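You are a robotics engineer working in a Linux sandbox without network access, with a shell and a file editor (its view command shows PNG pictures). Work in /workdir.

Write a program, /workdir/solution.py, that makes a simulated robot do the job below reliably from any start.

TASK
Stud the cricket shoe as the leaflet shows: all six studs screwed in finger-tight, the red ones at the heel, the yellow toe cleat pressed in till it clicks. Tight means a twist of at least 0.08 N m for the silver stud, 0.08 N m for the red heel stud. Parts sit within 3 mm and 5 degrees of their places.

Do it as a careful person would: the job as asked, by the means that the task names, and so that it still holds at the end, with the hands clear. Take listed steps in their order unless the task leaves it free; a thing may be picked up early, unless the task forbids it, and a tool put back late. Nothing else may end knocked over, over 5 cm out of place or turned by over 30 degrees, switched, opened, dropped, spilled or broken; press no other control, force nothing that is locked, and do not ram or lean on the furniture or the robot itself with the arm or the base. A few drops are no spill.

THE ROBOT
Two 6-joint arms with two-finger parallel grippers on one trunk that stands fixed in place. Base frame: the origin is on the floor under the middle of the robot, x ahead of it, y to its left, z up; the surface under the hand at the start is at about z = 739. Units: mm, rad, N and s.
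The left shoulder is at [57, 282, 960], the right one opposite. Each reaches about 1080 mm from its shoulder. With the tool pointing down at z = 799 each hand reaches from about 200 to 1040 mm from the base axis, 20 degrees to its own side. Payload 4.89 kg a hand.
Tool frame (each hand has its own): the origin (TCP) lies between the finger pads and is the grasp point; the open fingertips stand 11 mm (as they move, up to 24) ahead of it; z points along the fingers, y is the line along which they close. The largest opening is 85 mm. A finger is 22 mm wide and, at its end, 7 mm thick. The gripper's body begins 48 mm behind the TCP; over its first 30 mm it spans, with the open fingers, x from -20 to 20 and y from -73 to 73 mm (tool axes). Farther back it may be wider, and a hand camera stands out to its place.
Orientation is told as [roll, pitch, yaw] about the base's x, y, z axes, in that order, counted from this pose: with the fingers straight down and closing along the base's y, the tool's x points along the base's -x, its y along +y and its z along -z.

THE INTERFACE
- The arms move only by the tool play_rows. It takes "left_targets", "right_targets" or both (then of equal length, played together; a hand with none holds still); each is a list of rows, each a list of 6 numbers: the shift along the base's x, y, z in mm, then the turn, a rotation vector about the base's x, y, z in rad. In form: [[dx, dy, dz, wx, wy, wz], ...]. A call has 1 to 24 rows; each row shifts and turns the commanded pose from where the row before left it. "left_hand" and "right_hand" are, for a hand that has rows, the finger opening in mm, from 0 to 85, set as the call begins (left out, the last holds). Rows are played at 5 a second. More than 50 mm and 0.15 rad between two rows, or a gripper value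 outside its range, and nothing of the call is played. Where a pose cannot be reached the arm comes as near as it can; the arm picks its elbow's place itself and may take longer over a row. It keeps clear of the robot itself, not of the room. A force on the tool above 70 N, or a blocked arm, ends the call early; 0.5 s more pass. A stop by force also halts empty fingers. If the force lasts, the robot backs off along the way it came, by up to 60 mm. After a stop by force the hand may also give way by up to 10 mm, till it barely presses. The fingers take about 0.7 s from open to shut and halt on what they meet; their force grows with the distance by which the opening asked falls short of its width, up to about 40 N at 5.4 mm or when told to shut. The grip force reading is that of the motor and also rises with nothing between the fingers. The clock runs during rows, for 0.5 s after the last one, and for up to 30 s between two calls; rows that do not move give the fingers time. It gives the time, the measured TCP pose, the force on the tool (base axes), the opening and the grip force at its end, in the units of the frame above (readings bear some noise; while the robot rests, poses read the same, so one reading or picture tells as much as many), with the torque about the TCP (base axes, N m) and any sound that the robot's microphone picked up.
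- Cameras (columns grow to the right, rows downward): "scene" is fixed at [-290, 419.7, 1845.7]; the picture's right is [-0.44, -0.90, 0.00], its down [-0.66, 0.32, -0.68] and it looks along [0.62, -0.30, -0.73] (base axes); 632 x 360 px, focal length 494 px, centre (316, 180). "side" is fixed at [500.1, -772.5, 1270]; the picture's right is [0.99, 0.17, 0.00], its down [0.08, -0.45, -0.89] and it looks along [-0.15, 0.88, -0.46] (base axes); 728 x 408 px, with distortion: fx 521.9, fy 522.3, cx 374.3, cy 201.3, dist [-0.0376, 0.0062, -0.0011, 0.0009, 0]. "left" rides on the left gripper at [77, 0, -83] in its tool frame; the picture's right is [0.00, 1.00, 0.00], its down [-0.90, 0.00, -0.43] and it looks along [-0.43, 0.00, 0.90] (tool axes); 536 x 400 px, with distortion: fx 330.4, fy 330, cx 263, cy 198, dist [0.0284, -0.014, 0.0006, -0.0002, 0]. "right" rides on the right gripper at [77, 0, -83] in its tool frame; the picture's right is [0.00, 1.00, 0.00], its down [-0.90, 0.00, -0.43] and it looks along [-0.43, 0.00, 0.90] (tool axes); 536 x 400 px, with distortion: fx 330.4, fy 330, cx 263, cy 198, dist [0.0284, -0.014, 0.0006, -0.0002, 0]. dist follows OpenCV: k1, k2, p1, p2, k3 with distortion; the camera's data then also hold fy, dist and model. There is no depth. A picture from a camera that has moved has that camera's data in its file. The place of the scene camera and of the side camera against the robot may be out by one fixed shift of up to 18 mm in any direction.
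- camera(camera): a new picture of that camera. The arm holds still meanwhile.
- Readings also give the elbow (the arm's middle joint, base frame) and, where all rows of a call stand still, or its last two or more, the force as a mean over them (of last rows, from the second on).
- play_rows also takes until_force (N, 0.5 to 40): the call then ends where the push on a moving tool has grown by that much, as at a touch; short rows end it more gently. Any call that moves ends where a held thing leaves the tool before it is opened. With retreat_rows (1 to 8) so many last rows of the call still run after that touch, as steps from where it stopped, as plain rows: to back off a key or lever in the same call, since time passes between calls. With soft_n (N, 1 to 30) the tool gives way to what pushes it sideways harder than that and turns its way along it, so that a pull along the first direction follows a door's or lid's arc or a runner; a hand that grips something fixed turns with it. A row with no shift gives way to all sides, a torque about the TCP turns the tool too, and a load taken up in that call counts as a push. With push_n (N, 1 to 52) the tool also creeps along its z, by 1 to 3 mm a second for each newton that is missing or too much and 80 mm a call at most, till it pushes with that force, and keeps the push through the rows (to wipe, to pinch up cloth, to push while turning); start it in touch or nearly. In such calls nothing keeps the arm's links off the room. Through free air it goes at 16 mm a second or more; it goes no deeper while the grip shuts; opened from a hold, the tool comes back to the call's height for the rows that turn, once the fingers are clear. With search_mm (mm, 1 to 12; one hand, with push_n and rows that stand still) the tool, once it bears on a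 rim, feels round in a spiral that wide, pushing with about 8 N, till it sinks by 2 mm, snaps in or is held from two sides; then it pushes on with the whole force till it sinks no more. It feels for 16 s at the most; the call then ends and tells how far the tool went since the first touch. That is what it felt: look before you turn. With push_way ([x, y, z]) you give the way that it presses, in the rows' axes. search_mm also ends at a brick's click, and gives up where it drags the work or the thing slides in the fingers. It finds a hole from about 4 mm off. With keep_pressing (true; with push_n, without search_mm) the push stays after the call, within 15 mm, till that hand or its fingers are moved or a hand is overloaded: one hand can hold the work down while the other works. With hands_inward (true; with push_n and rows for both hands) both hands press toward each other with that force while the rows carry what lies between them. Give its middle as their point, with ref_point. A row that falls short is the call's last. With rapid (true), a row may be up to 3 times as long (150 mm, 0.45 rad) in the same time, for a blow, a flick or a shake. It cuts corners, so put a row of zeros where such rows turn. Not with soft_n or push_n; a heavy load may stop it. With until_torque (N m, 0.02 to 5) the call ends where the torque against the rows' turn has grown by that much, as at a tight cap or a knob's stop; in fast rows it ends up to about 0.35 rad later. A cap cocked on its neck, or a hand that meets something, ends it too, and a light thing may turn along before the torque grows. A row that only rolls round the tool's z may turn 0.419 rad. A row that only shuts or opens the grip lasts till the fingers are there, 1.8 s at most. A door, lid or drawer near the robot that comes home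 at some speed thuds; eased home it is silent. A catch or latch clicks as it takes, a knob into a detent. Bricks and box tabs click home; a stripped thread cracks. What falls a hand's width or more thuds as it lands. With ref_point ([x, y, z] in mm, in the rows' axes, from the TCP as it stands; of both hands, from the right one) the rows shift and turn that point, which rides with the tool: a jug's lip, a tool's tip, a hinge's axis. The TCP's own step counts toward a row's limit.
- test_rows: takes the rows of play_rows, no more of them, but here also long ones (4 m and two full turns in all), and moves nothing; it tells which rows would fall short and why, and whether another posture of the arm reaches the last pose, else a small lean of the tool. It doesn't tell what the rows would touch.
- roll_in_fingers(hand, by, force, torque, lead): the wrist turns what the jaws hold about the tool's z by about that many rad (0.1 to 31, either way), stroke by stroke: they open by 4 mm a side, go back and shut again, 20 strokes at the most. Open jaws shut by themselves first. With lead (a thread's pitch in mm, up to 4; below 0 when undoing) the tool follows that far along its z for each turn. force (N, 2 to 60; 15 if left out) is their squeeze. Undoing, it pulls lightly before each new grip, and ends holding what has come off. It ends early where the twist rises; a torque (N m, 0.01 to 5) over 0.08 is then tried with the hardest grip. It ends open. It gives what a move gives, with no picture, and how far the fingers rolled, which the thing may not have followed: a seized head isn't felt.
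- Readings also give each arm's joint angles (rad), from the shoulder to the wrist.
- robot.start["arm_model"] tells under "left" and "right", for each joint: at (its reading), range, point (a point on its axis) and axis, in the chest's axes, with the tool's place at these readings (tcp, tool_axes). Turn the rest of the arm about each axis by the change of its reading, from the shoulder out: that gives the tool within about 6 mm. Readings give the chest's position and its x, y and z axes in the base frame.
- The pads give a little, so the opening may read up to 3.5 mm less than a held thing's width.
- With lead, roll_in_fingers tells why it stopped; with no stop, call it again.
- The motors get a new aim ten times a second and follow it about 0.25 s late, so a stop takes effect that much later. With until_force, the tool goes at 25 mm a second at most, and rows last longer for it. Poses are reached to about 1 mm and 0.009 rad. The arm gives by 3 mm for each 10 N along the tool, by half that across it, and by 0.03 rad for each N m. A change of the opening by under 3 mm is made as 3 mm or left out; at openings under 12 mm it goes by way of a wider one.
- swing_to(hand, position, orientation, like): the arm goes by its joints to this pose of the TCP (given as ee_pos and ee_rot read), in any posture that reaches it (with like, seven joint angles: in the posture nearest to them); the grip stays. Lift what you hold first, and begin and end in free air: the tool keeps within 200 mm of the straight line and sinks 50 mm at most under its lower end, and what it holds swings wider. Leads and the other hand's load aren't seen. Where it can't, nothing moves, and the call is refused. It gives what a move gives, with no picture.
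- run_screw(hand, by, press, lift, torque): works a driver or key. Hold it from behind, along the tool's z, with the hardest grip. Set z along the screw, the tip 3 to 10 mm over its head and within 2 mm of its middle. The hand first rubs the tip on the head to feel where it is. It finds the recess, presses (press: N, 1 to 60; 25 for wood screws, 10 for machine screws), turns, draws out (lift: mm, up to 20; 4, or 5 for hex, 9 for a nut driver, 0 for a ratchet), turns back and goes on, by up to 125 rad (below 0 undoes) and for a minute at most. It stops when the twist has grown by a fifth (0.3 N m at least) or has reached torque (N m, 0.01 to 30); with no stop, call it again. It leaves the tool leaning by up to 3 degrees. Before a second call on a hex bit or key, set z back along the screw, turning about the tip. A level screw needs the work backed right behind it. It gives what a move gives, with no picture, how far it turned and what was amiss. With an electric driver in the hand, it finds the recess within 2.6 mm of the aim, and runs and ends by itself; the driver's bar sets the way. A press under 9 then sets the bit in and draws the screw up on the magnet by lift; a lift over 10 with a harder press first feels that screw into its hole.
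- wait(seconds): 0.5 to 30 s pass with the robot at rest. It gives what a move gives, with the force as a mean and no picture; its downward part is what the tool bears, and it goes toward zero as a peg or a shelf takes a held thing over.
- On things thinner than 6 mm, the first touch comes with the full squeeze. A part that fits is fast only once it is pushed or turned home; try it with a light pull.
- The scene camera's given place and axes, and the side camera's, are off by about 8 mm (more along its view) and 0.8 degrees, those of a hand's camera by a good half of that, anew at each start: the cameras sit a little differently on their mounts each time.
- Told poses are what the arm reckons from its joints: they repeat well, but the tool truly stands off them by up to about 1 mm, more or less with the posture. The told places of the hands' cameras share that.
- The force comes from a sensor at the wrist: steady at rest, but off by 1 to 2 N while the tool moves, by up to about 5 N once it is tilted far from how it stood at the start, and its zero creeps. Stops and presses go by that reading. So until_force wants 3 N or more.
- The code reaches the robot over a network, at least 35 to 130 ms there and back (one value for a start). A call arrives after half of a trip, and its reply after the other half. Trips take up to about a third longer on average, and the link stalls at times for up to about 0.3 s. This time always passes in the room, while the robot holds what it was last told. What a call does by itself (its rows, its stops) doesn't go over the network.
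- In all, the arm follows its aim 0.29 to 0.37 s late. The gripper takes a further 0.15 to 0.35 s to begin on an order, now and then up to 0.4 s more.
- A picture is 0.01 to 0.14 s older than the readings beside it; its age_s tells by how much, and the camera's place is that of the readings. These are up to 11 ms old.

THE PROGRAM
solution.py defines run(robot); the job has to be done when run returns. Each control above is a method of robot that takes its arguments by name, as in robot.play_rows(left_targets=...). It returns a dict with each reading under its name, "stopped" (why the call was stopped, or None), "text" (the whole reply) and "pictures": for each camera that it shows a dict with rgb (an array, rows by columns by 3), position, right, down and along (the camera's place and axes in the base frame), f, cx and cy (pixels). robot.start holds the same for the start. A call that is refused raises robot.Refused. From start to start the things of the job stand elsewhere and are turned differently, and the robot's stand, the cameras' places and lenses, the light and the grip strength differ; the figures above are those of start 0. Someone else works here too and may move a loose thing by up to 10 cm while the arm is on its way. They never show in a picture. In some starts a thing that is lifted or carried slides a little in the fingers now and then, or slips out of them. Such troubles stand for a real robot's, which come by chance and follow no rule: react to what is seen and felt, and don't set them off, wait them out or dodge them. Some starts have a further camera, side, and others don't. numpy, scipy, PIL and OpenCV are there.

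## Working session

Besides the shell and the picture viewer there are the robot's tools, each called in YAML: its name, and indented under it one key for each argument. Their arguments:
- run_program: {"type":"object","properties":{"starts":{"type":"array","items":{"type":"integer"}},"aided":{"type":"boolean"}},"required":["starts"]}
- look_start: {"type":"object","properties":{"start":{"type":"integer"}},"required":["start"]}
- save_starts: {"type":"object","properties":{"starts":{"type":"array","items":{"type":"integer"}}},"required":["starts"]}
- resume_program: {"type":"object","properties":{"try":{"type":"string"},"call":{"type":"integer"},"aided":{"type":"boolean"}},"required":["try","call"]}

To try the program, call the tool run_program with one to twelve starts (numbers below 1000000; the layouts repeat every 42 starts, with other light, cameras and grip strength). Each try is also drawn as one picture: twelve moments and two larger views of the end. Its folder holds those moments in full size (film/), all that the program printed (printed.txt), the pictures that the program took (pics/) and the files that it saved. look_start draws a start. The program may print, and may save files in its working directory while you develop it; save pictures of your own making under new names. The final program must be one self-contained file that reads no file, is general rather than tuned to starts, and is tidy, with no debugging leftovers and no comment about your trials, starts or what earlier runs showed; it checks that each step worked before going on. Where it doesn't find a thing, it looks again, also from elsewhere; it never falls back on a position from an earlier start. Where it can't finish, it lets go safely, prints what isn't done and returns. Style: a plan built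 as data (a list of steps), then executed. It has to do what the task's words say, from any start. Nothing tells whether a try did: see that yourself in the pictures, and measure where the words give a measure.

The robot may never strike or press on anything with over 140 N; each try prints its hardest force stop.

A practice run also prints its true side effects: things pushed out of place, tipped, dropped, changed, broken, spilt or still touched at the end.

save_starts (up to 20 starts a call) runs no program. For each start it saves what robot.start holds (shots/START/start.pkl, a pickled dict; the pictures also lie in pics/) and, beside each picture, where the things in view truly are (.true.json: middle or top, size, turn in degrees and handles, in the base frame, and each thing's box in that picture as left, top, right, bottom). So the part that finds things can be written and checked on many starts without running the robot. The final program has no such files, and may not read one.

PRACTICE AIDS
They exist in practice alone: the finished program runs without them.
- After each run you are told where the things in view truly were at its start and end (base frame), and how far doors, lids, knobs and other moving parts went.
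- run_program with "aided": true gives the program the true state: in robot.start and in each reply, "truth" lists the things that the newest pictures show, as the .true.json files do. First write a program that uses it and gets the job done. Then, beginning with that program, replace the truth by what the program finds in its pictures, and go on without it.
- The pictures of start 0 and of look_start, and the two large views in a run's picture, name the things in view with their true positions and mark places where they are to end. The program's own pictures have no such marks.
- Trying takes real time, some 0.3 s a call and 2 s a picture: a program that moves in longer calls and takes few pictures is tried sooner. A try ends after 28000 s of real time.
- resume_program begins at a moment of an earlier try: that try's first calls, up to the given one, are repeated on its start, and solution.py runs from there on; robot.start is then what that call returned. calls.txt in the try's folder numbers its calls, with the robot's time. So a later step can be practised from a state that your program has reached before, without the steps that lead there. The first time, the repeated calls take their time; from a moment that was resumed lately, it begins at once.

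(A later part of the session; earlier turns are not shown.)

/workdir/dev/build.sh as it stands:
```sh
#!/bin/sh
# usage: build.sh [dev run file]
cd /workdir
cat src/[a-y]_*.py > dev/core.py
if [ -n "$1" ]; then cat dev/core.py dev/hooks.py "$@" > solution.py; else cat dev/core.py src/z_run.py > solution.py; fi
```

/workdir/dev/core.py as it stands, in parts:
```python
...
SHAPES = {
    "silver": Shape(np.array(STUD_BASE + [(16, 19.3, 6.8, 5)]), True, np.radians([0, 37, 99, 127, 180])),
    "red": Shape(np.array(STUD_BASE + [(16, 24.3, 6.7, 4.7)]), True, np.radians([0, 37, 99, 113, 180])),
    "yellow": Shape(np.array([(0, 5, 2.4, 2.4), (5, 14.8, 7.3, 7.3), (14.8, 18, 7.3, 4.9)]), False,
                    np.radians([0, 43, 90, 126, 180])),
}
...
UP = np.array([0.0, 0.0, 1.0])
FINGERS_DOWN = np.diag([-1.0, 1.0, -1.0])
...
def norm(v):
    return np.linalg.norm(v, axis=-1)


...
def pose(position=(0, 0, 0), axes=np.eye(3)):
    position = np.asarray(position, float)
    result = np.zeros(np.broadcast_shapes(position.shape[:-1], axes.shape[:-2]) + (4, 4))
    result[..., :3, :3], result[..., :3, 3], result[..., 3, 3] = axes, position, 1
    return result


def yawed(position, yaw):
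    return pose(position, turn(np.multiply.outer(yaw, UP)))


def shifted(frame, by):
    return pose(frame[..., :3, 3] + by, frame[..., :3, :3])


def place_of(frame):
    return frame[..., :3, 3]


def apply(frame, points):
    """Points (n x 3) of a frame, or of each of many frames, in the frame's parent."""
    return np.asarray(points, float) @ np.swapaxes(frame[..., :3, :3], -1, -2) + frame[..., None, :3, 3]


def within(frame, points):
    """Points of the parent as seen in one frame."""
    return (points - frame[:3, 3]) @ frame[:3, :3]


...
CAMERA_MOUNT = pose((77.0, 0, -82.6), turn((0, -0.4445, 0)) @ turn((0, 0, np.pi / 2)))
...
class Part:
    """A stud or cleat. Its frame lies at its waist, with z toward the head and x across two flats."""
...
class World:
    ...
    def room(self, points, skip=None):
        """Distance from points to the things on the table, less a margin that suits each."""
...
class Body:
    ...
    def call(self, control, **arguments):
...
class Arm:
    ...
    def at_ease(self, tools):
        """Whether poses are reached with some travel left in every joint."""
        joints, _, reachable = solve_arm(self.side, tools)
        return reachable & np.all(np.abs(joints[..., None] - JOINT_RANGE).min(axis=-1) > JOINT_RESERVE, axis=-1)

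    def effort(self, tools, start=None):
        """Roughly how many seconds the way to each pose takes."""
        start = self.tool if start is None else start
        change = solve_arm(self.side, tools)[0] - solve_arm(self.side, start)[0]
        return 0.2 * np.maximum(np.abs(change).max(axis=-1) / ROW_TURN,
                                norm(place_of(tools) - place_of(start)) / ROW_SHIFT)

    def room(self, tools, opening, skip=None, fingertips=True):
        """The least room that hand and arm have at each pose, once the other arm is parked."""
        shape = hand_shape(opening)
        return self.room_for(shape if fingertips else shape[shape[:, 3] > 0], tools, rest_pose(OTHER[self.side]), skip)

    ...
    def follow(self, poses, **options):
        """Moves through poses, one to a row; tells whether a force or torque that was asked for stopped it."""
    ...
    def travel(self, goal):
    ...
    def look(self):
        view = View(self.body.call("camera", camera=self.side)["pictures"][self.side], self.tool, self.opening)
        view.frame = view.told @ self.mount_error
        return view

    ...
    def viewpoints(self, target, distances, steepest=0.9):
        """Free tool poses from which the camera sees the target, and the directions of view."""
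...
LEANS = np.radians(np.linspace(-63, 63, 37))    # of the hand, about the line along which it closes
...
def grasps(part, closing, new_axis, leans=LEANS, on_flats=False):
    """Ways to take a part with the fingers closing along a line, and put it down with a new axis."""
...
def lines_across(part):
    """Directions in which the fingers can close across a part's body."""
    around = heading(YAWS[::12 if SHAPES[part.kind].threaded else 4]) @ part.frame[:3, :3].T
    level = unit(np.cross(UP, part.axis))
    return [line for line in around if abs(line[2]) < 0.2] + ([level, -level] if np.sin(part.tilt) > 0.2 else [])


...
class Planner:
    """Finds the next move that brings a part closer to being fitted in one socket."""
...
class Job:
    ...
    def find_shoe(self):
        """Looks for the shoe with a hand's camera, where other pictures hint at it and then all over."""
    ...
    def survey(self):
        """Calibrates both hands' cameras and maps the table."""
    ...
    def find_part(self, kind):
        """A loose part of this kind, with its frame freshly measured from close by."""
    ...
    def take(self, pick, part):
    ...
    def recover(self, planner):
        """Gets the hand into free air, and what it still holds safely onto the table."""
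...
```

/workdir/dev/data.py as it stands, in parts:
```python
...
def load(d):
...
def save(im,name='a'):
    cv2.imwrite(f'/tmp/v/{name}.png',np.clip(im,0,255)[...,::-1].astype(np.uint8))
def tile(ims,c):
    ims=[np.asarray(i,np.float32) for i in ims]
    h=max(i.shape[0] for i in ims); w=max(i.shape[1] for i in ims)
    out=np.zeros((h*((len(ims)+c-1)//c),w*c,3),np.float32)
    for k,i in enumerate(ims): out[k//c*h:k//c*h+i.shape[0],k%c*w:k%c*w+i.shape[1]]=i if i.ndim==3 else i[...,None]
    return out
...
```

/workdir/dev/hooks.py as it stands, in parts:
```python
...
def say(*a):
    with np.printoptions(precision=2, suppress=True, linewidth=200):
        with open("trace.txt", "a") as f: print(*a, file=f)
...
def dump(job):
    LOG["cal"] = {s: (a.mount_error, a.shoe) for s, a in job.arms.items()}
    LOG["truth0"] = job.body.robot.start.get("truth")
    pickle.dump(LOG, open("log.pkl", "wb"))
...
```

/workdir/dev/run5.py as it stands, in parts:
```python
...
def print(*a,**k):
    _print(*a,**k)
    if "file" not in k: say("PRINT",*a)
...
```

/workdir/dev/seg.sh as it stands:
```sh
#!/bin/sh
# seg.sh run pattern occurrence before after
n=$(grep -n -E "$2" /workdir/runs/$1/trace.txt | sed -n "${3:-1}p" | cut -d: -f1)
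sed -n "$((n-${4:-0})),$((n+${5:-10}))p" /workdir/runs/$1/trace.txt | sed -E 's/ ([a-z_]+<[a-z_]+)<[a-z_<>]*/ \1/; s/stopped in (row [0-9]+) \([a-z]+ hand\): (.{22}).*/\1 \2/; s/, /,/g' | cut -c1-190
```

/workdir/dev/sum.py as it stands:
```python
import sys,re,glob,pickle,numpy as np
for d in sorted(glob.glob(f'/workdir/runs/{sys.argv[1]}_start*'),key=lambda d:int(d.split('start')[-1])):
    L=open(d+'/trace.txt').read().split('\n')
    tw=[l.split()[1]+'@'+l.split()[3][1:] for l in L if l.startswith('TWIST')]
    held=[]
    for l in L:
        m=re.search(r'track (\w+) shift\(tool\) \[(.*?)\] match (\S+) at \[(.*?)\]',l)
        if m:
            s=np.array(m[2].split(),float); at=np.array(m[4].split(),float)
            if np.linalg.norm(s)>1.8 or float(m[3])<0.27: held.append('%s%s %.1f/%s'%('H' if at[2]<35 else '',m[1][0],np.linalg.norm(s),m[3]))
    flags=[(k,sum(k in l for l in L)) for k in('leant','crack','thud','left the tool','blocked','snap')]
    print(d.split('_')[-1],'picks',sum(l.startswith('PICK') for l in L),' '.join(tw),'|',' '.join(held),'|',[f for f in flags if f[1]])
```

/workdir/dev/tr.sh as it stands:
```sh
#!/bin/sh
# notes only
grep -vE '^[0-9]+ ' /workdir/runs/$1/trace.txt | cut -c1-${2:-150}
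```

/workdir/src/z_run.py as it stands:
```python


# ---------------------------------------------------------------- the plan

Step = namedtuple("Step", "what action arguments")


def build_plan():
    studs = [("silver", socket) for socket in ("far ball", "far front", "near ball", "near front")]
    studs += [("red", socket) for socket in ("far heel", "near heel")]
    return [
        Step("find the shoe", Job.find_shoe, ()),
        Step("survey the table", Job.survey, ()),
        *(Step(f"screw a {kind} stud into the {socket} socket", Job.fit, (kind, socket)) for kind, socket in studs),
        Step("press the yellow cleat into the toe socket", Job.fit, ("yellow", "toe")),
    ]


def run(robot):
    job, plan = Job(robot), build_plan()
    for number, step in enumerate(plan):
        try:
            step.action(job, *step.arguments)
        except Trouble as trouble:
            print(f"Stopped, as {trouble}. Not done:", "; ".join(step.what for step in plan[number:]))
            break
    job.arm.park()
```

run_program:
  starts: [1,2,3,4,5,6,7,10,11,12]
  aided: true

```text
start 1: the program ran to its end; ended at 1312 s after 629 calls; force stops 0; side effects: none; picture: runs/022_start1/film.png
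truly, at the start (base frame, mm): silver stud middle [301.0, 114.0, 755.0], turned 157.0 degrees; silver stud middle [399.0, -151.0, 755.0], turned 89.0 degrees; silver stud middle [381.0, -201.0, 755.0], turned -53.0 degrees; silver stud middle [352.0, -341.0, 755.0], turned 88.0 degrees; red heel stud middle [251.0, 58.0, 753.0], turned -123.0 degrees; red heel stud middle [359.0, -289.0, 753.0], turned -18.0 degrees; yellow toe cleat middle [254.0, -32.0, 753.0], turned -157.0 degrees; black riser middle [378.0, -410.0, 767.0], turned -88.0 degrees; stud leaflet middle [739.0, -203.0, 878.0], turned -100.0 degrees; dark side brush middle [497.0, -450.0, 761.0], turned -92.0 degrees; long stud block middle [317.0, -197.0, 754.0], turned -92.0 degrees; orange nozzle middle [378.0, 221.0, 789.0], turned -94.0 degrees; orange clamp knob middle [288.0, -416.0, 754.0], turned -92.0 degrees; long air duct middle [553.0, 284.0, 806.0], turned -89.0 degrees; short air duct middle [550.0, 214.0, 778.0], turned -89.0 degrees; orange nozzle middle [427.0, 294.0, 789.0], turned -94.0 degrees
truly, at the end (base frame, mm): silver stud middle [436.0, -167.0, 922.0], turned -48.0 degrees; silver stud middle [490.0, -169.0, 922.0], turned -105.0 degrees; silver stud middle [497.0, -121.0, 922.0], turned 80.0 degrees; silver stud middle [436.0, -119.0, 922.0], turned -103.0 degrees; red heel stud middle [494.0, -4.0, 924.0], turned 89.0 degrees; red heel stud middle [448.0, -2.0, 924.0], turned 93.0 degrees; yellow toe cleat middle [460.0, -211.0, 921.0], turned -71.0 degrees; charcoal filter middle [343.0, 523.0, 770.0], turned -88.0 degrees; black riser middle [378.0, -410.0, 767.0], turned -88.0 degrees; boot warmer base middle [505.0, 456.0, 773.0], turned -92.0 degrees; flat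 tread brush middle [292.0, -546.0, 765.0], turned -94.0 degrees

start 2: the program ran to its end; ended at 1343 s after 628 calls; force stops 0; side effects: none; picture: runs/022_start2/film.png
truly, at the start (base frame, mm): silver stud middle [407.0, 180.0, 749.0], turned 173.0 degrees; silver stud middle [448.0, -20.0, 749.0], turned 6.0 degrees; silver stud middle [305.0, -94.0, 749.0], turned 75.0 degrees; silver stud middle [406.0, -229.0, 749.0], turned 37.0 degrees; red heel stud middle [316.0, 96.0, 747.0], turned 117.0 degrees; red heel stud middle [420.0, -115.0, 747.0], turned 80.0 degrees; yellow toe cleat middle [404.0, 56.0, 747.0], turned 169.0 degrees; black riser middle [466.0, -312.0, 761.0], turned -81.0 degrees; dark side brush middle [589.0, -336.0, 756.0], turned -85.0 degrees; long air duct middle [548.0, 398.0, 800.0], turned -82.0 degrees; long stud block middle [378.0, -109.0, 749.0], turned -85.0 degrees; short air duct middle [554.0, 329.0, 773.0], turned -82.0 degrees; orange clamp knob middle [378.0, -330.0, 748.0], turned -85.0 degrees; orange nozzle middle [421.0, 392.0, 784.0], turned -87.0 degrees; orange nozzle middle [383.0, 314.0, 784.0], turned -87.0 degrees
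truly, at the end (base frame, mm): silver stud middle [545.0, -59.0, 916.0], turned -94.0 degrees; silver stud middle [485.0, -16.0, 916.0], turned 88.0 degrees; silver stud middle [546.0, -11.0, 916.0], turned -90.0 degrees; silver stud middle [491.0, -64.0, 916.0], turned 22.0 degrees; red heel stud middle [527.0, 105.0, 918.0], turned 38.0 degrees; red heel stud middle [481.0, 101.0, 918.0], turned -141.0 degrees; yellow toe cleat middle [521.0, -104.0, 915.0], turned 95.0 degrees; flat tread brush middle [399.0, -458.0, 760.0], turned -87.0 degrees; long air duct middle [548.0, 398.0, 800.0], turned -82.0 degrees
far front: the fingers missed the silver part
near front: the silver part has moved

start 3: the program ran to its end; ended at 1417 s after 677 calls; force stops 0; side effects: none; picture: runs/022_start3/film.png
truly, at the start (base frame, mm): silver stud middle [435.0, 121.0, 744.0], turned 97.0 degrees; silver stud middle [521.0, -69.0, 744.0], turned -103.0 degrees; silver stud middle [543.0, -121.0, 744.0], turned 145.0 degrees; silver stud middle [489.0, -301.0, 744.0], turned 16.0 degrees; red heel stud middle [567.0, 54.0, 742.0], turned 93.0 degrees; red heel stud middle [398.0, -235.0, 742.0], turned -7.0 degrees; yellow toe cleat middle [439.0, 57.0, 742.0], turned 120.0 degrees; orange nozzle middle [606.0, 295.0, 778.0], turned -99.0 degrees; long air duct middle [731.0, 275.0, 795.0], turned -94.0 degrees; orange nozzle middle [552.0, 226.0, 778.0], turned -99.0 degrees; long stud block middle [471.0, -182.0, 743.0], turned -100.0 degrees; black riser middle [506.0, -403.0, 756.0], turned -93.0 degrees; orange clamp knob middle [416.0, -403.0, 743.0], turned -97.0 degrees; boot warmer base middle [696.0, 450.0, 762.0], turned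 -97.0 degrees; short air duct middle [723.0, 206.0, 767.0], turned -94.0 degrees; filter hood middle [525.0, 410.0, 745.0], turned -97.0 degrees
truly, at the end (base frame, mm): silver stud middle [645.0, -125.0, 911.0], turned -152.0 degrees; silver stud middle [635.0, -172.0, 911.0], turned 25.0 degrees; silver stud middle [581.0, -165.0, 911.0], turned -39.0 degrees; silver stud middle [585.0, -117.0, 911.0], turned -155.0 degrees; red heel stud middle [605.0, -2.0, 913.0], turned -27.0 degrees; red heel stud middle [651.0, -7.0, 913.0], turned -86.0 degrees; yellow toe cleat middle [602.0, -211.0, 910.0], turned 141.0 degrees; flat tread brush middle [410.0, -533.0, 754.0], turned -99.0 degrees
near heel: the left hand was stopped: stopped in row 5 (left hand): the held thing left the tool; the commanded pose is now the measured one
near heel: the left hand was stopped: stopped in row 7 (left hand): the held thing left the tool; the commanded pose is now the measured one

start 4: the program ran to its end; ended at 1242 s after 584 calls; force stops 0; side effects: none; picture: runs/022_start4/film.png
truly, at the start (base frame, mm): silver stud middle [338.0, 259.0, 750.0], turned -113.0 degrees; silver stud middle [287.0, -21.0, 750.0], turned 66.0 degrees; silver stud middle [270.0, -74.0, 750.0], turned -16.0 degrees; silver stud middle [401.0, -141.0, 750.0], turned 66.0 degrees; red heel stud middle [381.0, 131.0, 748.0], turned -99.0 degrees; red heel stud middle [276.0, -112.0, 748.0], turned 59.0 degrees; yellow toe cleat middle [243.0, 110.0, 747.0], turned -175.0 degrees; long air duct middle [529.0, 410.0, 800.0], turned -84.0 degrees; short air duct middle [533.0, 340.0, 773.0], turned -84.0 degrees; orange nozzle middle [402.0, 409.0, 784.0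], turned -89.0 degrees; stud leaflet middle [668.0, 31.0, 873.0], turned -99.0 degrees; boot warmer leaflet middle [719.0, 590.0, 873.0], turned -87.0 degrees; orange nozzle middle [361.0, 332.0, 784.0], turned -89.0 degrees; boot warmer base middle [466.0, 577.0, 768.0], turned -87.0 degrees; long stud block middle [339.0, -90.0, 749.0], turned -87.0 degrees; short stud block middle [327.0, 140.0, 749.0], turned -87.0 degrees
truly, at the end (base frame, mm): silver stud middle [510.0, 2.0, 916.0], turned 30.0 degrees; silver stud middle [508.0, -46.0, 916.0], turned -155.0 degrees; silver stud middle [449.0, -1.0, 916.0], turned 28.0 degrees; silver stud middle [454.0, -49.0, 916.0], turned -97.0 degrees; red heel stud middle [451.0, 116.0, 919.0], turned -17.0 degrees; red heel stud middle [497.0, 118.0, 919.0], turned -20.0 degrees; yellow toe cleat middle [482.0, -91.0, 916.0], turned 16.0 degrees; orange nozzle middle [402.0, 409.0, 784.0], turned -89.0 degrees; long air duct middle [529.0, 410.0, 800.0], turned -84.0 degrees; boot warmer base middle [466.0, 577.0, 768.0], turned -87.0 degrees; flat tread brush middle [346.0, -440.0, 760.0], turned -89.0 degrees; orange nozzle middle [361.0, 332.0, 784.0], turned -89.0 degrees
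far front: the stud's thread did not take

start 5: the program ran to its end; ended at 1288 s after 673 calls; force stops 0; side effects: none; picture: runs/022_start5/film.png
truly, at the start (base frame, mm): silver stud middle [729.0, 215.0, 752.0], turned 55.0 degrees; silver stud middle [635.0, -64.0, 752.0], turned -169.0 degrees; silver stud middle [653.0, -196.0, 752.0], turned -87.0 degrees; silver stud middle [642.0, -265.0, 752.0], turned 6.0 degrees; red heel stud middle [666.0, 119.0, 750.0], turned -176.0 degrees; red heel stud middle [610.0, -222.0, 750.0], turned -22.0 degrees; yellow toe cleat middle [778.0, 43.0, 749.0], turned -69.0 degrees; orange nozzle middle [787.0, 278.0, 786.0], turned -98.0 degrees
truly, at the end (base frame, mm): silver stud middle [822.0, -113.0, 918.0], turned -109.0 degrees; silver stud middle [885.0, -71.0, 918.0], turned -7.0 degrees; silver stud middle [825.0, -65.0, 918.0], turned 76.0 degrees; silver stud middle [875.0, -118.0, 918.0], turned 13.0 degrees; red heel stud middle [889.0, 46.0, 921.0], turned -175.0 degrees; red heel stud middle [843.0, 51.0, 921.0], turned -78.0 degrees; yellow toe cleat middle [843.0, -158.0, 918.0], turned -104.0 degrees

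start 6: the program ran to its end; ended at 960 s after 462 calls; force stops 0; side effects: none; picture: runs/022_start6/film.png
truly, at the start (base frame, mm): silver stud middle [339.0, 219.0, 743.0], turned -167.0 degrees; silver stud middle [296.0, -16.0, 743.0], turned 48.0 degrees; silver stud middle [413.0, -98.0, 743.0], turned 24.0 degrees; silver stud middle [311.0, -238.0, 743.0], turned 85.0 degrees; red heel stud middle [304.0, 110.0, 741.0], turned 29.0 degrees; red heel stud middle [420.0, -168.0, 741.0], turned -124.0 degrees; yellow toe cleat middle [425.0, 88.0, 740.0], turned 51.0 degrees; long air duct middle [557.0, 361.0, 793.0], turned -87.0 degrees; stud leaflet middle [778.0, -67.0, 866.0], turned -81.0 degrees; orange nozzle middle [430.0, 366.0, 777.0], turned -92.0 degrees; black riser middle [413.0, -340.0, 754.0], turned -86.0 degrees; dark side brush middle [534.0, -374.0, 749.0], turned -90.0 degrees; short air duct middle [557.0, 291.0, 766.0], turned -87.0 degrees; orange nozzle middle [385.0, 291.0, 777.0], turned -92.0 degrees; long stud block middle [343.0, -130.0, 742.0], turned -90.0 degrees; orange clamp knob middle [323.0, -350.0, 741.0], turned -90.0 degrees
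truly, at the end (base frame, mm): silver stud middle [514.0, -94.0, 909.0], turned 82.0 degrees; silver stud middle [458.0, -46.0, 909.0], turned -158.0 degrees; silver stud middle [519.0, -46.0, 909.0], turned -153.0 degrees; silver stud middle [170.0, -46.0, 54.0], turned 76.0 degrees; red heel stud middle [304.0, 110.0, 741.0], turned 29.0 degrees; red heel stud middle [420.0, -168.0, 741.0], turned -124.0 degrees; yellow toe cleat middle [425.0, 88.0, 740.0], turned 51.0 degrees; orange nozzle middle [430.0, 366.0, 777.0], turned -92.0 degrees
far ball: the silver part is not where it was
near front: the left hand was stopped: stopped in row 24 (left hand): the held thing left the tool; the commanded pose is now the measured one
near front: the silver part is not where it was
near front: no loose silver part is to be seen
near front: the silver part is not where it was
near front: no loose silver part is to be seen
near front: no loose silver part is to be seen
near front: no loose silver part is to be seen
near front: no loose silver part is to be seen
near front: the silver part is not where it was
near front: the silver part is not where it was
near front: no loose silver part is to be seen
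near front: the silver part is not where it was
near front: no loose silver part is to be seen
near front: the silver part is not where it was
Stopped, as too many tries went wrong. Not done: screw a silver stud into the near front socket; screw a red stud into the far heel socket; screw a red stud into the near heel socket; press the yellow cleat into the toe socket

start 7: the program ran to its end; ended at 1352 s after 643 calls; force stops 0; side effects: none; picture: runs/022_start7/film.png
truly, at the start (base frame, mm): silver stud middle [702.0, 115.0, 755.0], turned -41.0 degrees; silver stud middle [685.0, -95.0, 755.0], turned 21.0 degrees; silver stud middle [694.0, -159.0, 755.0], turned 121.0 degrees; silver stud middle [551.0, -240.0, 755.0], turned -58.0 degrees; red heel stud middle [711.0, -7.0, 754.0], turned -164.0 degrees; red heel stud middle [658.0, -234.0, 753.0], turned -77.0 degrees; yellow toe cleat middle [705.0, -42.0, 752.0], turned 163.0 degrees; orange nozzle middle [684.0, 239.0, 789.0], turned -95.0 degrees; long stud block middle [618.0, -179.0, 754.0], turned -93.0 degrees; short stud block middle [630.0, 51.0, 754.0], turned -93.0 degrees; orange clamp knob middle [585.0, -397.0, 753.0], turned -93.0 degrees
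truly, at the end (base frame, mm): silver stud middle [790.0, -153.0, 921.0], turned 131.0 degrees; silver stud middle [736.0, -150.0, 921.0], turned -109.0 degrees; silver stud middle [798.0, -106.0, 921.0], turned -105.0 degrees; silver stud middle [737.0, -102.0, 921.0], turned 93.0 degrees; red heel stud middle [751.0, 14.0, 924.0], turned 40.0 degrees; red heel stud middle [796.0, 12.0, 924.0], turned -57.0 degrees; yellow toe cleat middle [760.0, -195.0, 921.0], turned -94.0 degrees

start 10: the program ran to its end; ended at 1305 s after 650 calls; force stops 0; side effects: none; picture: runs/022_start10/film.png
truly, at the start (base frame, mm): silver stud middle [713.0, 105.0, 752.0], turned 143.0 degrees; silver stud middle [671.0, -99.0, 750.0], turned 82.0 degrees; silver stud middle [555.0, -89.0, 752.0], turned 127.0 degrees; silver stud middle [606.0, -263.0, 752.0], turned 86.0 degrees; red heel stud middle [632.0, 48.0, 767.0], turned -97.0 degrees; red heel stud middle [670.0, -163.0, 750.0], turned 22.0 degrees; yellow toe cleat middle [569.0, 56.0, 749.0], turned 61.0 degrees; black riser middle [653.0, -348.0, 763.0], turned -93.0 degrees; orange clamp knob middle [563.0, -347.0, 750.0], turned -97.0 degrees; long stud block middle [614.0, -136.0, 751.0], turned -96.0 degrees; flat tread brush middle [558.0, -478.0, 762.0], turned -99.0 degrees; dark side brush middle [769.0, -396.0, 758.0], turned -97.0 degrees
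truly, at the end (base frame, mm): silver stud middle [728.0, -110.0, 918.0], turned -46.0 degrees; silver stud middle [732.0, -62.0, 918.0], turned 32.0 degrees; silver stud middle [793.0, -69.0, 918.0], turned -46.0 degrees; silver stud middle [782.0, -116.0, 918.0], turned 173.0 degrees; red heel stud middle [752.0, 53.0, 921.0], turned 103.0 degrees; red heel stud middle [798.0, 48.0, 921.0], turned -18.0 degrees; yellow toe cleat middle [749.0, -156.0, 918.0], turned 60.0 degrees
toe: the right hand was stopped: stopped in row 6 (right hand): the held thing left the tool; the commanded pose is now the measured one

start 11: the program ran to its end; ended at 1172 s after 547 calls; force stops 0; side effects: none; picture: runs/022_start11/film.png
truly, at the start (base frame, mm): silver stud middle [368.0, 133.0, 743.0], turned 157.0 degrees; silver stud middle [304.0, -75.0, 743.0], turned 161.0 degrees; silver stud middle [341.0, -128.0, 743.0], turned 176.0 degrees; silver stud middle [326.0, -339.0, 743.0], turned 36.0 degrees; red heel stud middle [339.0, 28.0, 741.0], turned -163.0 degrees; red heel stud middle [435.0, -206.0, 741.0], turned -108.0 degrees; yellow toe cleat middle [441.0, 3.0, 741.0], turned 11.0 degrees; long air duct middle [632.0, 281.0, 794.0], turned -92.0 degrees; orange nozzle middle [507.0, 298.0, 778.0], turned -97.0 degrees; orange nozzle middle [455.0, 227.0, 778.0], turned -97.0 degrees; short air duct middle [626.0, 211.0, 767.0], turned -92.0 degrees; boot warmer base middle [593.0, 455.0, 762.0], turned -95.0 degrees
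truly, at the end (base frame, mm): silver stud middle [547.0, -168.0, 910.0], turned -40.0 degrees; silver stud middle [556.0, -121.0, 910.0], turned -38.0 degrees; silver stud middle [496.0, -115.0, 910.0], turned 20.0 degrees; silver stud middle [493.0, -163.0, 910.0], turned 77.0 degrees; red heel stud middle [513.0, 0.0, 912.0], turned -90.0 degrees; red heel stud middle [559.0, -4.0, 912.0], turned 32.0 degrees; yellow toe cleat middle [515.0, -209.0, 909.0], turned -87.0 degrees

start 12: the program ran to its end; ended at 1219 s after 529 calls; force stops 0; side effects: none; picture: runs/022_start12/film.png
truly, at the start (base frame, mm): silver stud middle [348.0, 102.0, 751.0], turned -90.0 degrees; silver stud middle [390.0, -124.0, 751.0], turned 107.0 degrees; silver stud middle [260.0, -180.0, 751.0], turned 135.0 degrees; silver stud middle [420.0, -295.0, 751.0], turned -63.0 degrees; red heel stud middle [387.0, -16.0, 749.0], turned -144.0 degrees; red heel stud middle [329.0, -297.0, 749.0], turned -170.0 degrees; yellow toe cleat middle [374.0, -87.0, 748.0], turned 167.0 degrees; orange nozzle middle [366.0, 165.0, 785.0], turned -92.0 degrees; long air duct middle [537.0, 235.0, 801.0], turned -87.0 degrees; dark side brush middle [514.0, -500.0, 757.0], turned -90.0 degrees; orange nozzle middle [410.0, 240.0, 785.0], turned -92.0 degrees; short air duct middle [537.0, 165.0, 774.0], turned -87.0 degrees
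truly, at the end (base frame, mm): silver stud middle [440.0, -220.0, 917.0], turned 9.0 degrees; silver stud middle [438.0, -172.0, 917.0], turned -109.0 degrees; silver stud middle [499.0, -172.0, 917.0], turned -43.0 degrees; silver stud middle [494.0, -220.0, 917.0], turned -46.0 degrees; red heel stud middle [491.0, -55.0, 920.0], turned 85.0 degrees; red heel stud middle [329.0, -297.0, 749.0], turned -170.0 degrees; yellow toe cleat middle [374.0, -87.0, 748.0], turned 167.0 degrees; black riser middle [394.0, -465.0, 762.0], turned -86.0 degrees; charcoal filter middle [317.0, 465.0, 766.0], turned -86.0 degrees; boot warmer base middle [482.0, 405.0, 769.0], turned -90.0 degrees
near heel: no hand can get at the red part
near heel: no hand can get at the red part
near heel: no hand can get at the red part
near heel: no hand can get at the red part
near heel: no hand can get at the red part
near heel: no hand can get at the red part
near heel: no hand can get at the red part
near heel: no hand can get at the red part
near heel: no hand can get at the red part
near heel: no hand can get at the red part
near heel: no hand can get at the red part
near heel: no hand can get at the red part
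near heel: no hand can get at the red part
near heel: no hand can get at the red part
Stopped, as too many tries went wrong. Not done: screw a red stud into the near heel socket; press the yellow cleat into the toe socket
```

```bash
cd /workdir; python dev/sum.py 022; for s in 3 6 10; do echo == $s; sh dev/seg.sh 022_start$s "PRINT.*left the tool" 1 8 0; done; echo;  sh dev/seg.sh 022_start3 "PRINT.*left the tool" 2 8 0
```

```text
start1 picks 15 0.08@7.49 0.24@7.75 0.09@7.57 0.23@7.76 0.29@7.77 0.24@7.77 0.27@7.78 0.08@7.61 0.21@7.75 |  | [('snap', 2)]
start2 picks 16 0.23@7.76 0.4@7.8 0.08@7.59 0.23@7.75 0.34@7.77 0.25@7.76 0.29@7.75 | Hs 0.4/0.22 | [('snap', 2)]
start3 picks 17 0.26@7.76 0.24@7.77 0.12@7.64 0.23@7.77 0.1@7.63 0.27@7.76 0.26@7.78 0.21@7.76 0.27@7.78 |  | [('left the tool', 4), ('snap', 2)]
start4 picks 13 0.35@7.76 0.27@7.77 0.3@7.76 0.33@7.76 0.04@7.62 0.24@7.76 0.32@7.76 | Hs 1.3/0.23 | [('snap', 2)]
start5 picks 13 0.11@7.51 0.29@7.75 0.27@7.76 0.08@7.58 0.31@7.74 0.33@7.79 0.32@7.76 0.13@7.63 0.25@7.76 |  | [('snap', 2)]
start6 picks 5 0.08@7.61 0.22@7.76 0.27@7.78 0.25@7.77 | Hs 2.0/0.37 | [('thud', 2), ('left the tool', 2)]
start7 picks 15 0.08@7.63 0.15@7.76 0.25@7.8 0.12@7.63 0.27@7.74 0.25@7.78 0.09@7.61 0.24@7.79 0.22@7.76 0.22@7.77 | r 0.8/0.24 Hr 2.6/0.41 | [('snap', 2)]
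start10 picks 14 0.06@7.54 0.27@7.78 0.25@7.75 0.26@7.77 0.11@7.63 0.25@7.76 0.29@7.76 0.32@7.75 | Hs 2.1/0.40 | [('left the tool', 2), ('snap', 2)]
start11 picks 12 0.26@7.78 0.27@7.77 0.24@7.77 0.27@7.78 0.24@7.78 0.12@7.63 0.24@7.76 |  | [('snap', 2)]
start12 picks 9 0.31@7.77 0.31@7.77 0.3@7.79 0.33@7.78 0.33@7.76 | Hs 0.4/0.25 | []
== 3
455 camera left view 68
   > track red shift(tool) [-0.07  0.   -0.04] match 0.55 at [ 3.28  0.62 63.17]
456 976.8 l glide<come_down 4 [564.8,60.1,768.9] [-0.002,-0.366,-1.255] F [1.0,0.2,0.2] Tz -0.03 w 28.8 0.0
457 979.8 l glide<come_down 11 [565.0,60.4,761.2] [-0.002,-0.366,-1.255] F [0.8,0.4,-0.3] Tz -0.02 w 28.8 0.0
458 981.2 l grip<take 1 [565.0,60.4,761.2] [-0.002,-0.366,-1.255] F [0.9,0.5,-0.3] Tz -0.03 w 18.0 33.5
459 983.1 l withdraw<take 6 [560.7,72.5,801.7] [-0.004,-0.366,-1.255] F [0.5,0.3,-0.6] Tz -0.02 w 18.0 32.8
   TRUE red he [562.0,67.0,783.0] yaw 103.0 tilt 102 [772.0,795.0]
460 984.7 l travel<put_down 7 [523.3,9.2,804.4] [0.021,-0.341,-1.028] F [1.1,0.8,0.0] Tz -0.06 w 0.0 26.4 row 5 the held thing left th
PRINT near heel: the left hand was stopped: row 5 the held thing left th
== 6
268 camera left view 44
   > track silver shift(tool) [-0.22  0.08 -0.11] match 0.43 at [-0.21  0.15 65.02]
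269 568.6 l glide<come_down 4 [311.5,-237.6,775.4] [0.0,-0.002,-2.243] F [-0.6,-0.2,0.2] Tz 0.02 w 27.5 0.0
270 571.7 l glide<come_down 12 [311.2,-237.9,767.4] [0.0,-0.002,-2.243] F [-0.6,-0.2,0.2] Tz 0.01 w 27.5 0.1
271 573.5 l grip<take 1 [311.2,-237.9,767.4] [0.0,-0.002,-2.243] F [-1.0,-0.2,0.0] Tz 0.01 w 14.7 36.0
272 575.4 l withdraw<take 6 [311.0,-237.5,809.7] [0.0,-0.002,-2.243] F [-0.8,0.0,-0.6] Tz 0.01 w 14.7 35.9
   TRUE silver [311.0,-238.0,785.0] yaw 81.0 tilt 0 [775.0,795.0]
273 581.0 l travel<offer 24 [409.1,-113.2,972.4] [-0.002,0.006,1.07] F [-1.0,-0.7,-0.1] Tz 0.01 w 0.0 28.9 heard: thud row 24 the held thing left th
PRINT near front: the left hand was stopped: row 24 the held thing left th
== 10
582 1172.9 r grip<take 1 [389.8,-499.7,1199.7] [-0.004,0.0,-0.004] F [0.4,-0.1,0.3] Tz 0.01 w 24.8 0.0
583 1177.5 r travel<take 20 [580.0,155.6,802.4] [-0.005,-0.751,0.832] F [2.0,0.3,0.8] Tz 0.08 w 24.8 0.1
584 camera right view 79
   > track yellow shift(tool) [-0.73 -0.48 -0.33] match 0.56 at [ 8.18 -0.01 62.74]
585 1179.9 r glide<come_down 4 [596.2,173.4,777.9] [-0.005,-0.751,0.832] F [1.9,0.4,1.9] Tz 0.07 w 24.8 0.0
586 1182.8 r glide<come_down 11 [596.0,173.3,769.4] [-0.005,-0.751,0.832] F [2.4,0.9,1.8] Tz 0.08 w 24.8 0.1
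587 1184.0 r grip<take 1 [595.9,173.3,769.3] [-0.005,-0.751,0.832] F [2.3,0.6,1.7] Tz 0.09 w 14.7 39.6
588 1185.9 r withdraw<take 6 [580.1,155.7,803.1] [-0.005,-0.751,0.832] F [2.0,1.0,1.2] Tz 0.03 w 0.0 32.1 row 6 the held thing left th
PRINT toe: the right hand was stopped: row 6 the held thing left th

502 camera left view 82
   > track red shift(tool) [0.07 0.16 0.04] match 0.58 at [ 1.13 -0.15 65.16]
503 1067.8 l glide<come_down 4 [514.8,-40.1,774.8] [0.003,-0.125,-0.248] F [0.7,0.1,0.9] Tz -0.01 w 26.8 0.0
504 1070.9 l glide<come_down 12 [515.1,-40.2,766.8] [0.003,-0.125,-0.248] F [0.2,-0.4,0.8] Tz 0.01 w 26.8 0.1
505 1072.5 l grip<take 1 [515.2,-40.2,766.9] [-0.004,-0.12,-0.248] F [0.5,0.0,0.7] Tz 0.0 w 14.8 33.0
506 1074.5 l withdraw<take 6 [509.8,-38.8,809.1] [-0.004,-0.12,-0.248] F [1.1,-0.3,0.0] Tz -0.01 w 14.8 32.8
   TRUE red he [512.0,-39.0,789.0] yaw 15.0 tilt 0 [777.0,801.0]
507 1076.6 l travel<offer 24 [515.3,-23.7,845.5] [-0.031,-0.089,0.129] F [0.8,-0.2,0.1] Tz -0.01 w 0.0 26.5 row 7 the held thing left th
PRINT near heel: the left hand was stopped: row 7 the held thing left th
```

```bash
cd /workdir && cat dev/mock.py dev/t_plan.py; sh dev/tr.sh 022_start12 | tail -32 | head -6; python - <<'E'
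import sys; sys.path.insert(0,'dev')
from data import *
L,V=load('runs/022_start12')
print(len(V)); save(tile([V[13],V[-3]],2))
E
```

```text
from data import *
import os
class Mock:
    class Refused(Exception): pass
    def __init__(s):
        s.T={'left':pose((390,500,1200),FINGERS_DOWN),'right':pose((390,-500,1200),FINGERS_DOWN)}; s.w={'left':85.,'right':85.}; s.rows=0; s.start=s.reply()
    def reply(s):
        r={'stopped':None,'text':''}
        for k,T in s.T.items():
            r[k+'_ee_pos']=place_of(T).copy(); r[k+'_ee_rot']=Rotation.from_matrix(T[:3,:3]@FINGERS_DOWN).as_euler('xyz'); r[k+'_gripper_width']=s.w[k]; r[k+'_force']=r[k+'_torque']=np.zeros(3)
        return r
    def play_rows(s,**k):
        for h in s.T:
            for r in k.get(h+'_targets',[]): s.T[h]=pose(place_of(s.T[h])+r[:3],turn(r[3:])@s.T[h][:3,:3]); s.rows+=1
            s.w[h]=k.get(h+'_hand',s.w[h])
        return s.reply()
def mock_job(d,nv=15):
    import data; data.NV=nv
    L,V,w=surveyed(d); m=Mock(); job=Job(m); job.world.__dict__.update(w.__dict__); job.world.parts=spot_parts(V[:nv],w)
    for s,a in job.arms.items(): a.mount_error,a.shoe=L['cal'][s]
    return job,m,L,V
def put(job,m,side,T,w=85.):
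    m.T[side]=T; m.w[side]=w; job.body.readings=m.reply()
from mock import *
from multiprocessing import Pool
cv2.setNumThreads(1)
S=pickle.load(open('/tmp/close.pkl','rb')); F=pickle.load(open('/tmp/fits.pkl','rb'))
def one(d):
    job,m,L,V=mock_job(d if '/' in d else glob.glob('/workdir/runs/010_start'+d)[0]); w=job.world; out=[d]
    w.parts=[Part(s[1],at_rest(Part(s[1],f[0]))) for s,f in zip(S,F) if s[0]==d]
    order=sorted(w.parts,key=lambda p:['silver','red','yellow'].index(p.kind))
    names={'silver':['far ball','far front','near ball','near front']*2,'red':['far heel','near heel'],'yellow':['toe']}
    for p in order:
        t=time.time(); s=names[p.kind].pop(0); P=Planner(w,list(job.arms.values()),s,p.kind); t1=time.time()-t
        (a,l),b=min(P.strokes.items(),key=lambda kv:kv[1].cost)
        line='  %-10s %s%3.0f/%3.0f | %s %3.0f (%4d,%4d) '%(s,a.side[0],np.degrees(l),np.degrees(b.span),p.kind[0],np.degrees(p.tilt),*within(w.shoe,p.centre)[:2])
        k=P.fitting_pick(p,p.frame); what='fit'
        if not k:
            try: k,f=P.standing_move(p,p.frame) or P.laying_move(p); what='to %.0f (%d,%d)'%(np.degrees(Part(p.kind,k.grasp.rested).tilt),*within(w.shoe,place_of(f))[:2])
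            except TypeError: what='NONE'
        if k: h=within(k.grasp.tool,p.centre); line+='%s pick %.0f put %.0f e%.1f d%.1f o%.0f c%.1f '%(k.arm.side[0],np.degrees(np.arccos(-k.grasp.tool[2,2].clip(-1,1))),np.degrees(k.grasp.lean),h[0],TIP-h[2],k.opening,k.cost)
        out.append(line+what+' t%.1f+%.1f'%(t1,time.time()-t-t1))
    return '\n'.join(out)
ds=sorted({s[0] for s in S}); ds=[d for d in ds if not sys.argv[1:] or any(d.endswith('t'+a) for a in sys.argv[1:])]
with Pool(2) as p: print('\n'.join(p.map(one,ds)))
TWIST 0.33 after 37.76
   > track red shift(tool) [ 0.44 -0.3   0.24] match 0.55 at [-0.14 -0.05 64.96]
===== near heel 936.9
   > fit_part red [ 329.11 -296.34  748.99] tilt 100 match 0.50 off guess [ 0.3   2.03 -1.58]
PRINT near heel: no hand can get at the red part
   > fit_part red [ 329.13 -295.83  749.05] tilt 94 match 0.38 off guess [ 0.33  2.53 -1.52]
107Traceback (most recent call last):
  File "<stdin>", line 4, in <module>
  File "/workdir/dev/data.py", line 18, in tile
    ims=[np.asarray(i,np.float32) for i in ims]
         ~~~~~~~~~~^^^^^^^^^^^^^^
TypeError: float() argument must be a string or a real number, not 'View'
```

View /tmp/v/a.png

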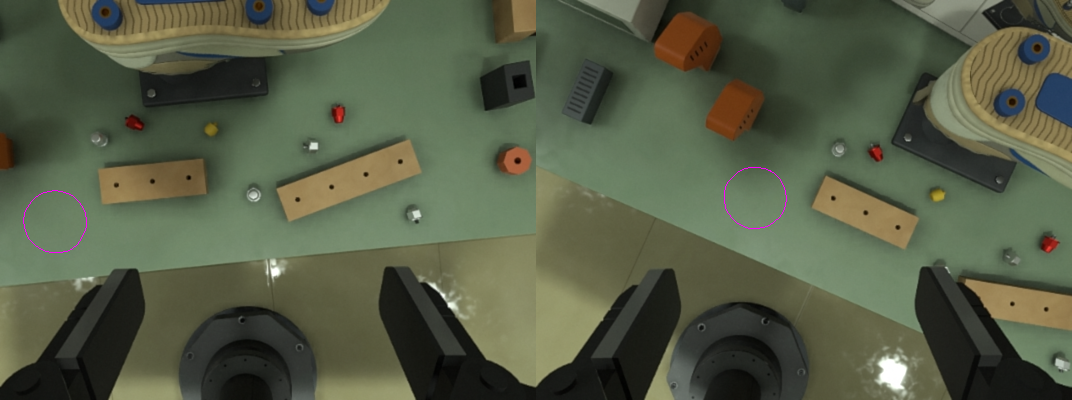

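```bash
cd /workdir && python - <<'E'
import sys; sys.path.insert(0,'dev')
from data import *
L,V=load('runs/022_start12')
save(tile([V[14].rgb,V[-3].rgb],2))
E
```

```text
(no output)
```

View /tmp/v/a.png

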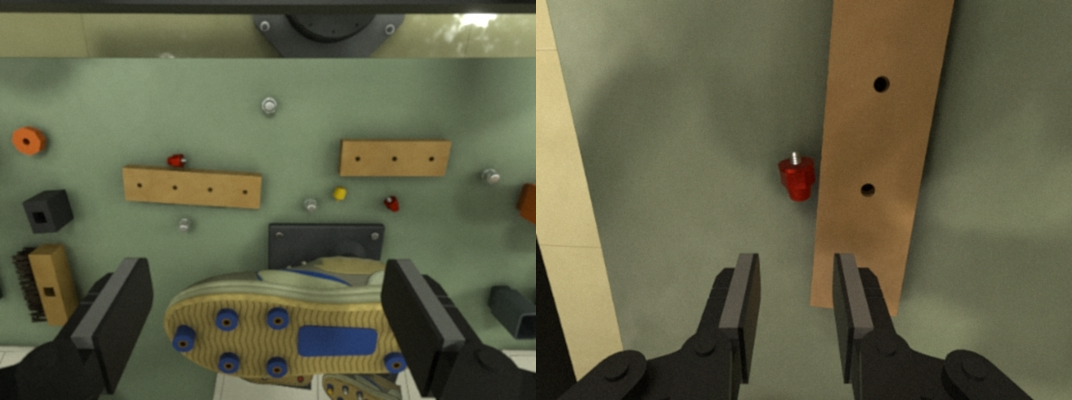

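```bash
cd /workdir && cat > dev/run6.py <<'E'

def run(robot):
    job=Job(robot); job.find_shoe(); job.survey(); w=job.world
    P={k:Planner(w,list(job.arms.values()),'near ball',k) for k in SHAPES}
    rnd=np.random.default_rng(int(abs(w.shoe[0,3])*10))
    names={'silver':'silver stud','red':'red heel','yellow':'yellow'}
    for n in range(22):
        try:
            P['red'].world=w; job.recover(P['red'])
            kind=['silver','red','silver','yellow'][n%4]
            for p in w.parts: p.handled=False; p.failures+=rnd.uniform(0,.1)
            if not any(p.kind==kind for p in w.parts): continue
            part=job.find_part(kind)
            opts=[g for l in lines_across(part) for g in grasps(part,l,part.axis,LEANS[12:25:3])]
            picks=P[kind].picks(part,opts)
            if not picks: part.failures+=5; continue
            job.take(picks[0],part); arm=picks[0].arm
            h=[30,50,110,190,190][rnd.integers(5)]; moving=h<100 and rnd.uniform()<.6
            for k in range(400):
                spot=apply(w.shoe,[(rnd.uniform(-130,130),-80-k/4,h)])[0]
                T=yawed(spot+UP*22,rnd.uniform(0,6.3))@pose(axes=FINGERS_DOWN)
                ends=np.array([T,shifted(T,w.shoe[:3,0]*100*moving),shifted(T,-w.shoe[:3,0]*100*moving)])
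                if arm.at_ease(ends).all() and arm.room(ends,40).min()>6: break
            arm.travel(ends[2])
            arm.follow([shifted(ends[2],w.shoe[:3,0]*40*k*moving) for k in range(1,6)],**{arm.side+'_hand':35.}); arm.load=None
            job.body.call('wait',seconds=4)
            seen={}
            tools,sight=arm.viewpoints(spot*(1,1,0)+UP*w.table_z,(480,))
            for e in ((0,-200,450),(0,60,480)):
                arm.travel(tools[np.argmin(0.1*arm.effort(tools)+norm(place_of(tools@CAMERA_MOUNT)-apply(w.shoe,[e])[0])/80)]); arm.look()
                new=[t for t in job.body.truth if t['name'].startswith(names[kind]) and all(norm(p.centre-t['centre'])>12 for p in w.parts if p.kind==kind)]
                if new: break
            if new:
                c=np.array(min(new,key=lambda t:norm(spot-t['centre']))['centre'])
                say('DROP',kind,h,int(moving),'from',within(w.shoe,spot)[:2].round(),'to',within(w.shoe,c).round(),'dist',norm((c-spot)[:2]).round())
                if c[2]>600: w.parts.append(Part(kind,pose(c)))
            else: say('DROP',kind,h,int(moving),'from',within(w.shoe,spot)[:2].round(),'LOST')
        except Trouble as e: say('TROUBLE',e)
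    dump(job)
E
sh dev/build.sh dev/run6.py
```

```text
(no output)
```

run_program:
  starts: [3,5,10,11]
  aided: true

```text
start 3: the program ran to its end; ended at 423 s after 218 calls; force stops 0; side effects: none; picture: runs/023_start3/film.png
truly, at the start (base frame, mm): silver stud middle [435.0, 121.0, 744.0], turned 97.0 degrees; silver stud middle [521.0, -69.0, 744.0], turned -103.0 degrees; silver stud middle [543.0, -121.0, 744.0], turned 145.0 degrees; silver stud middle [489.0, -301.0, 744.0], turned 16.0 degrees; red heel stud middle [567.0, 54.0, 742.0], turned 93.0 degrees; red heel stud middle [398.0, -235.0, 742.0], turned -7.0 degrees; yellow toe cleat middle [439.0, 57.0, 742.0], turned 120.0 degrees; orange nozzle middle [606.0, 295.0, 778.0], turned -99.0 degrees; long air duct middle [731.0, 275.0, 795.0], turned -94.0 degrees; orange nozzle middle [552.0, 226.0, 778.0], turned -99.0 degrees; long stud block middle [471.0, -182.0, 743.0], turned -100.0 degrees; black riser middle [506.0, -403.0, 756.0], turned -93.0 degrees; orange clamp knob middle [416.0, -403.0, 743.0], turned -97.0 degrees; boot warmer base middle [696.0, 450.0, 762.0], turned -97.0 degrees; short air duct middle [723.0, 206.0, 767.0], turned -94.0 degrees; filter hood middle [525.0, 410.0, 745.0], turned -97.0 degrees
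truly, at the end (base frame, mm): silver stud middle [495.0, -230.0, 744.0], turned -60.0 degrees; silver stud middle [526.0, -89.0, 742.0], turned 50.0 degrees; silver stud middle [543.0, -121.0, 744.0], turned 145.0 degrees; silver stud middle [740.0, -97.0, 742.0], turned 159.0 degrees; red heel stud middle [567.0, 54.0, 742.0], turned 93.0 degrees; red heel stud middle [550.0, 36.0, 742.0], turned -16.0 degrees; yellow toe cleat middle [439.0, 57.0, 742.0], turned 120.0 degrees; short stud block middle [485.0, 82.0, 743.0], turned -97.0 degrees; orange nozzle middle [552.0, 226.0, 778.0], turned -99.0 degrees; long stud block middle [471.0, -182.0, 743.0], turned -100.0 degrees; orange nozzle middle [606.0, 295.0, 778.0], turned -99.0 degrees; short air duct middle [723.0, 206.0, 767.0], turned -94.0 degrees; long air duct middle [731.0, 275.0, 795.0], turned -94.0 degrees; filter hood middle [525.0, 410.0, 745.0], turned -97.0 degrees; stud leaflet middle [867.0, -56.0, 867.0], turned -104.0 degrees; black riser middle [506.0, -403.0, 756.0], turned -93.0 degrees

start 5: the program crashed; ended at 330 s after 165 calls; force stops 0; side effects: none; picture: runs/023_start5/film.png
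truly, at the start (base frame, mm): silver stud middle [729.0, 215.0, 752.0], turned 55.0 degrees; silver stud middle [635.0, -64.0, 752.0], turned -169.0 degrees; silver stud middle [653.0, -196.0, 752.0], turned -87.0 degrees; silver stud middle [642.0, -265.0, 752.0], turned 6.0 degrees; red heel stud middle [666.0, 119.0, 750.0], turned -176.0 degrees; red heel stud middle [610.0, -222.0, 750.0], turned -22.0 degrees; yellow toe cleat middle [778.0, 43.0, 749.0], turned -69.0 degrees; orange nozzle middle [787.0, 278.0, 786.0], turned -98.0 degrees
truly, at the end (base frame, mm): 
Traceback (most recent call last):
  File "solution.py", line 1633, in run
    arm.travel(tools[np.argmin(0.1*arm.effort(tools)+norm(place_of(tools@CAMERA_MOUNT)-apply(w.shoe,[e])[0])/80)]); arm.look()
                     ~~~~~~~~~^^^^^^^^^^^^^^^^^^^^^^^^^^^^^^^^^^^^^^^^^^^^^^^^^^^^^^^^^^^^^^^^^^^^^^^^^^^^^^^^^^
ValueError: attempt to get argmin of an empty sequence

start 10: the program ran to its end; ended at 473 s after 236 calls; force stops 0; side effects: none; picture: runs/023_start10/film.png
truly, at the start (base frame, mm): silver stud middle [713.0, 105.0, 752.0], turned 143.0 degrees; silver stud middle [671.0, -99.0, 750.0], turned 82.0 degrees; silver stud middle [555.0, -89.0, 752.0], turned 127.0 degrees; silver stud middle [606.0, -263.0, 752.0], turned 86.0 degrees; red heel stud middle [632.0, 48.0, 767.0], turned -97.0 degrees; red heel stud middle [670.0, -163.0, 750.0], turned 22.0 degrees; yellow toe cleat middle [569.0, 56.0, 749.0], turned 61.0 degrees; black riser middle [653.0, -348.0, 763.0], turned -93.0 degrees; orange clamp knob middle [563.0, -347.0, 750.0], turned -97.0 degrees; long stud block middle [614.0, -136.0, 751.0], turned -96.0 degrees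; flat tread brush middle [558.0, -478.0, 762.0], turned -99.0 degrees; dark side brush middle [769.0, -396.0, 758.0], turned -97.0 degrees
truly, at the end (base frame, mm):

start 11: the program ran to its end; ended at 694 s after 321 calls; force stops 0; side effects: none; picture: runs/023_start11/film.png
truly, at the start (base frame, mm): silver stud middle [368.0, 133.0, 743.0], turned 157.0 degrees; silver stud middle [304.0, -75.0, 743.0], turned 161.0 degrees; silver stud middle [341.0, -128.0, 743.0], turned 176.0 degrees; silver stud middle [326.0, -339.0, 743.0], turned 36.0 degrees; red heel stud middle [339.0, 28.0, 741.0], turned -163.0 degrees; red heel stud middle [435.0, -206.0, 741.0], turned -108.0 degrees; yellow toe cleat middle [441.0, 3.0, 741.0], turned 11.0 degrees; long air duct middle [632.0, 281.0, 794.0], turned -92.0 degrees; orange nozzle middle [507.0, 298.0, 778.0], turned -97.0 degrees; orange nozzle middle [455.0, 227.0, 778.0], turned -97.0 degrees; short air duct middle [626.0, 211.0, 767.0], turned -92.0 degrees; boot warmer base middle [593.0, 455.0, 762.0], turned -95.0 degrees
truly, at the end (base frame, mm): silver stud middle [363.0, -391.0, 743.0], turned 74.0 degrees; silver stud middle [481.0, -231.0, 742.0], turned 1.0 degrees; silver stud middle [435.0, -197.0, 742.0], turned 46.0 degrees; silver stud middle [419.0, -213.0, 742.0], turned 56.0 degrees; red heel stud middle [461.0, -86.0, 741.0], turned -102.0 degrees; red heel stud middle [401.0, -187.0, 741.0], turned 9.0 degrees; yellow toe cleat middle [393.0, -209.0, 741.0], turned 135.0 degrees; short stud block middle [394.0, 41.0, 743.0], turned -95.0 degrees; long stud block middle [361.0, -238.0, 743.0], turned -93.0 degrees; orange nozzle middle [455.0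, 227.0, 778.0], turned -97.0 degrees; short air duct middle [626.0, 211.0, 767.0], turned -92.0 degrees; orange nozzle middle [507.0, 298.0, 778.0], turned -97.0 degrees; stud leaflet middle [805.0, -79.0, 866.0], turned -96.0 degrees; black riser middle [426.0, -407.0, 755.0], turned -84.0 degrees; long air duct middle [632.0, 281.0, 794.0], turned -92.0 degrees; orange clamp knob middle [330.0, -408.0, 742.0], turned -108.0 degrees
```

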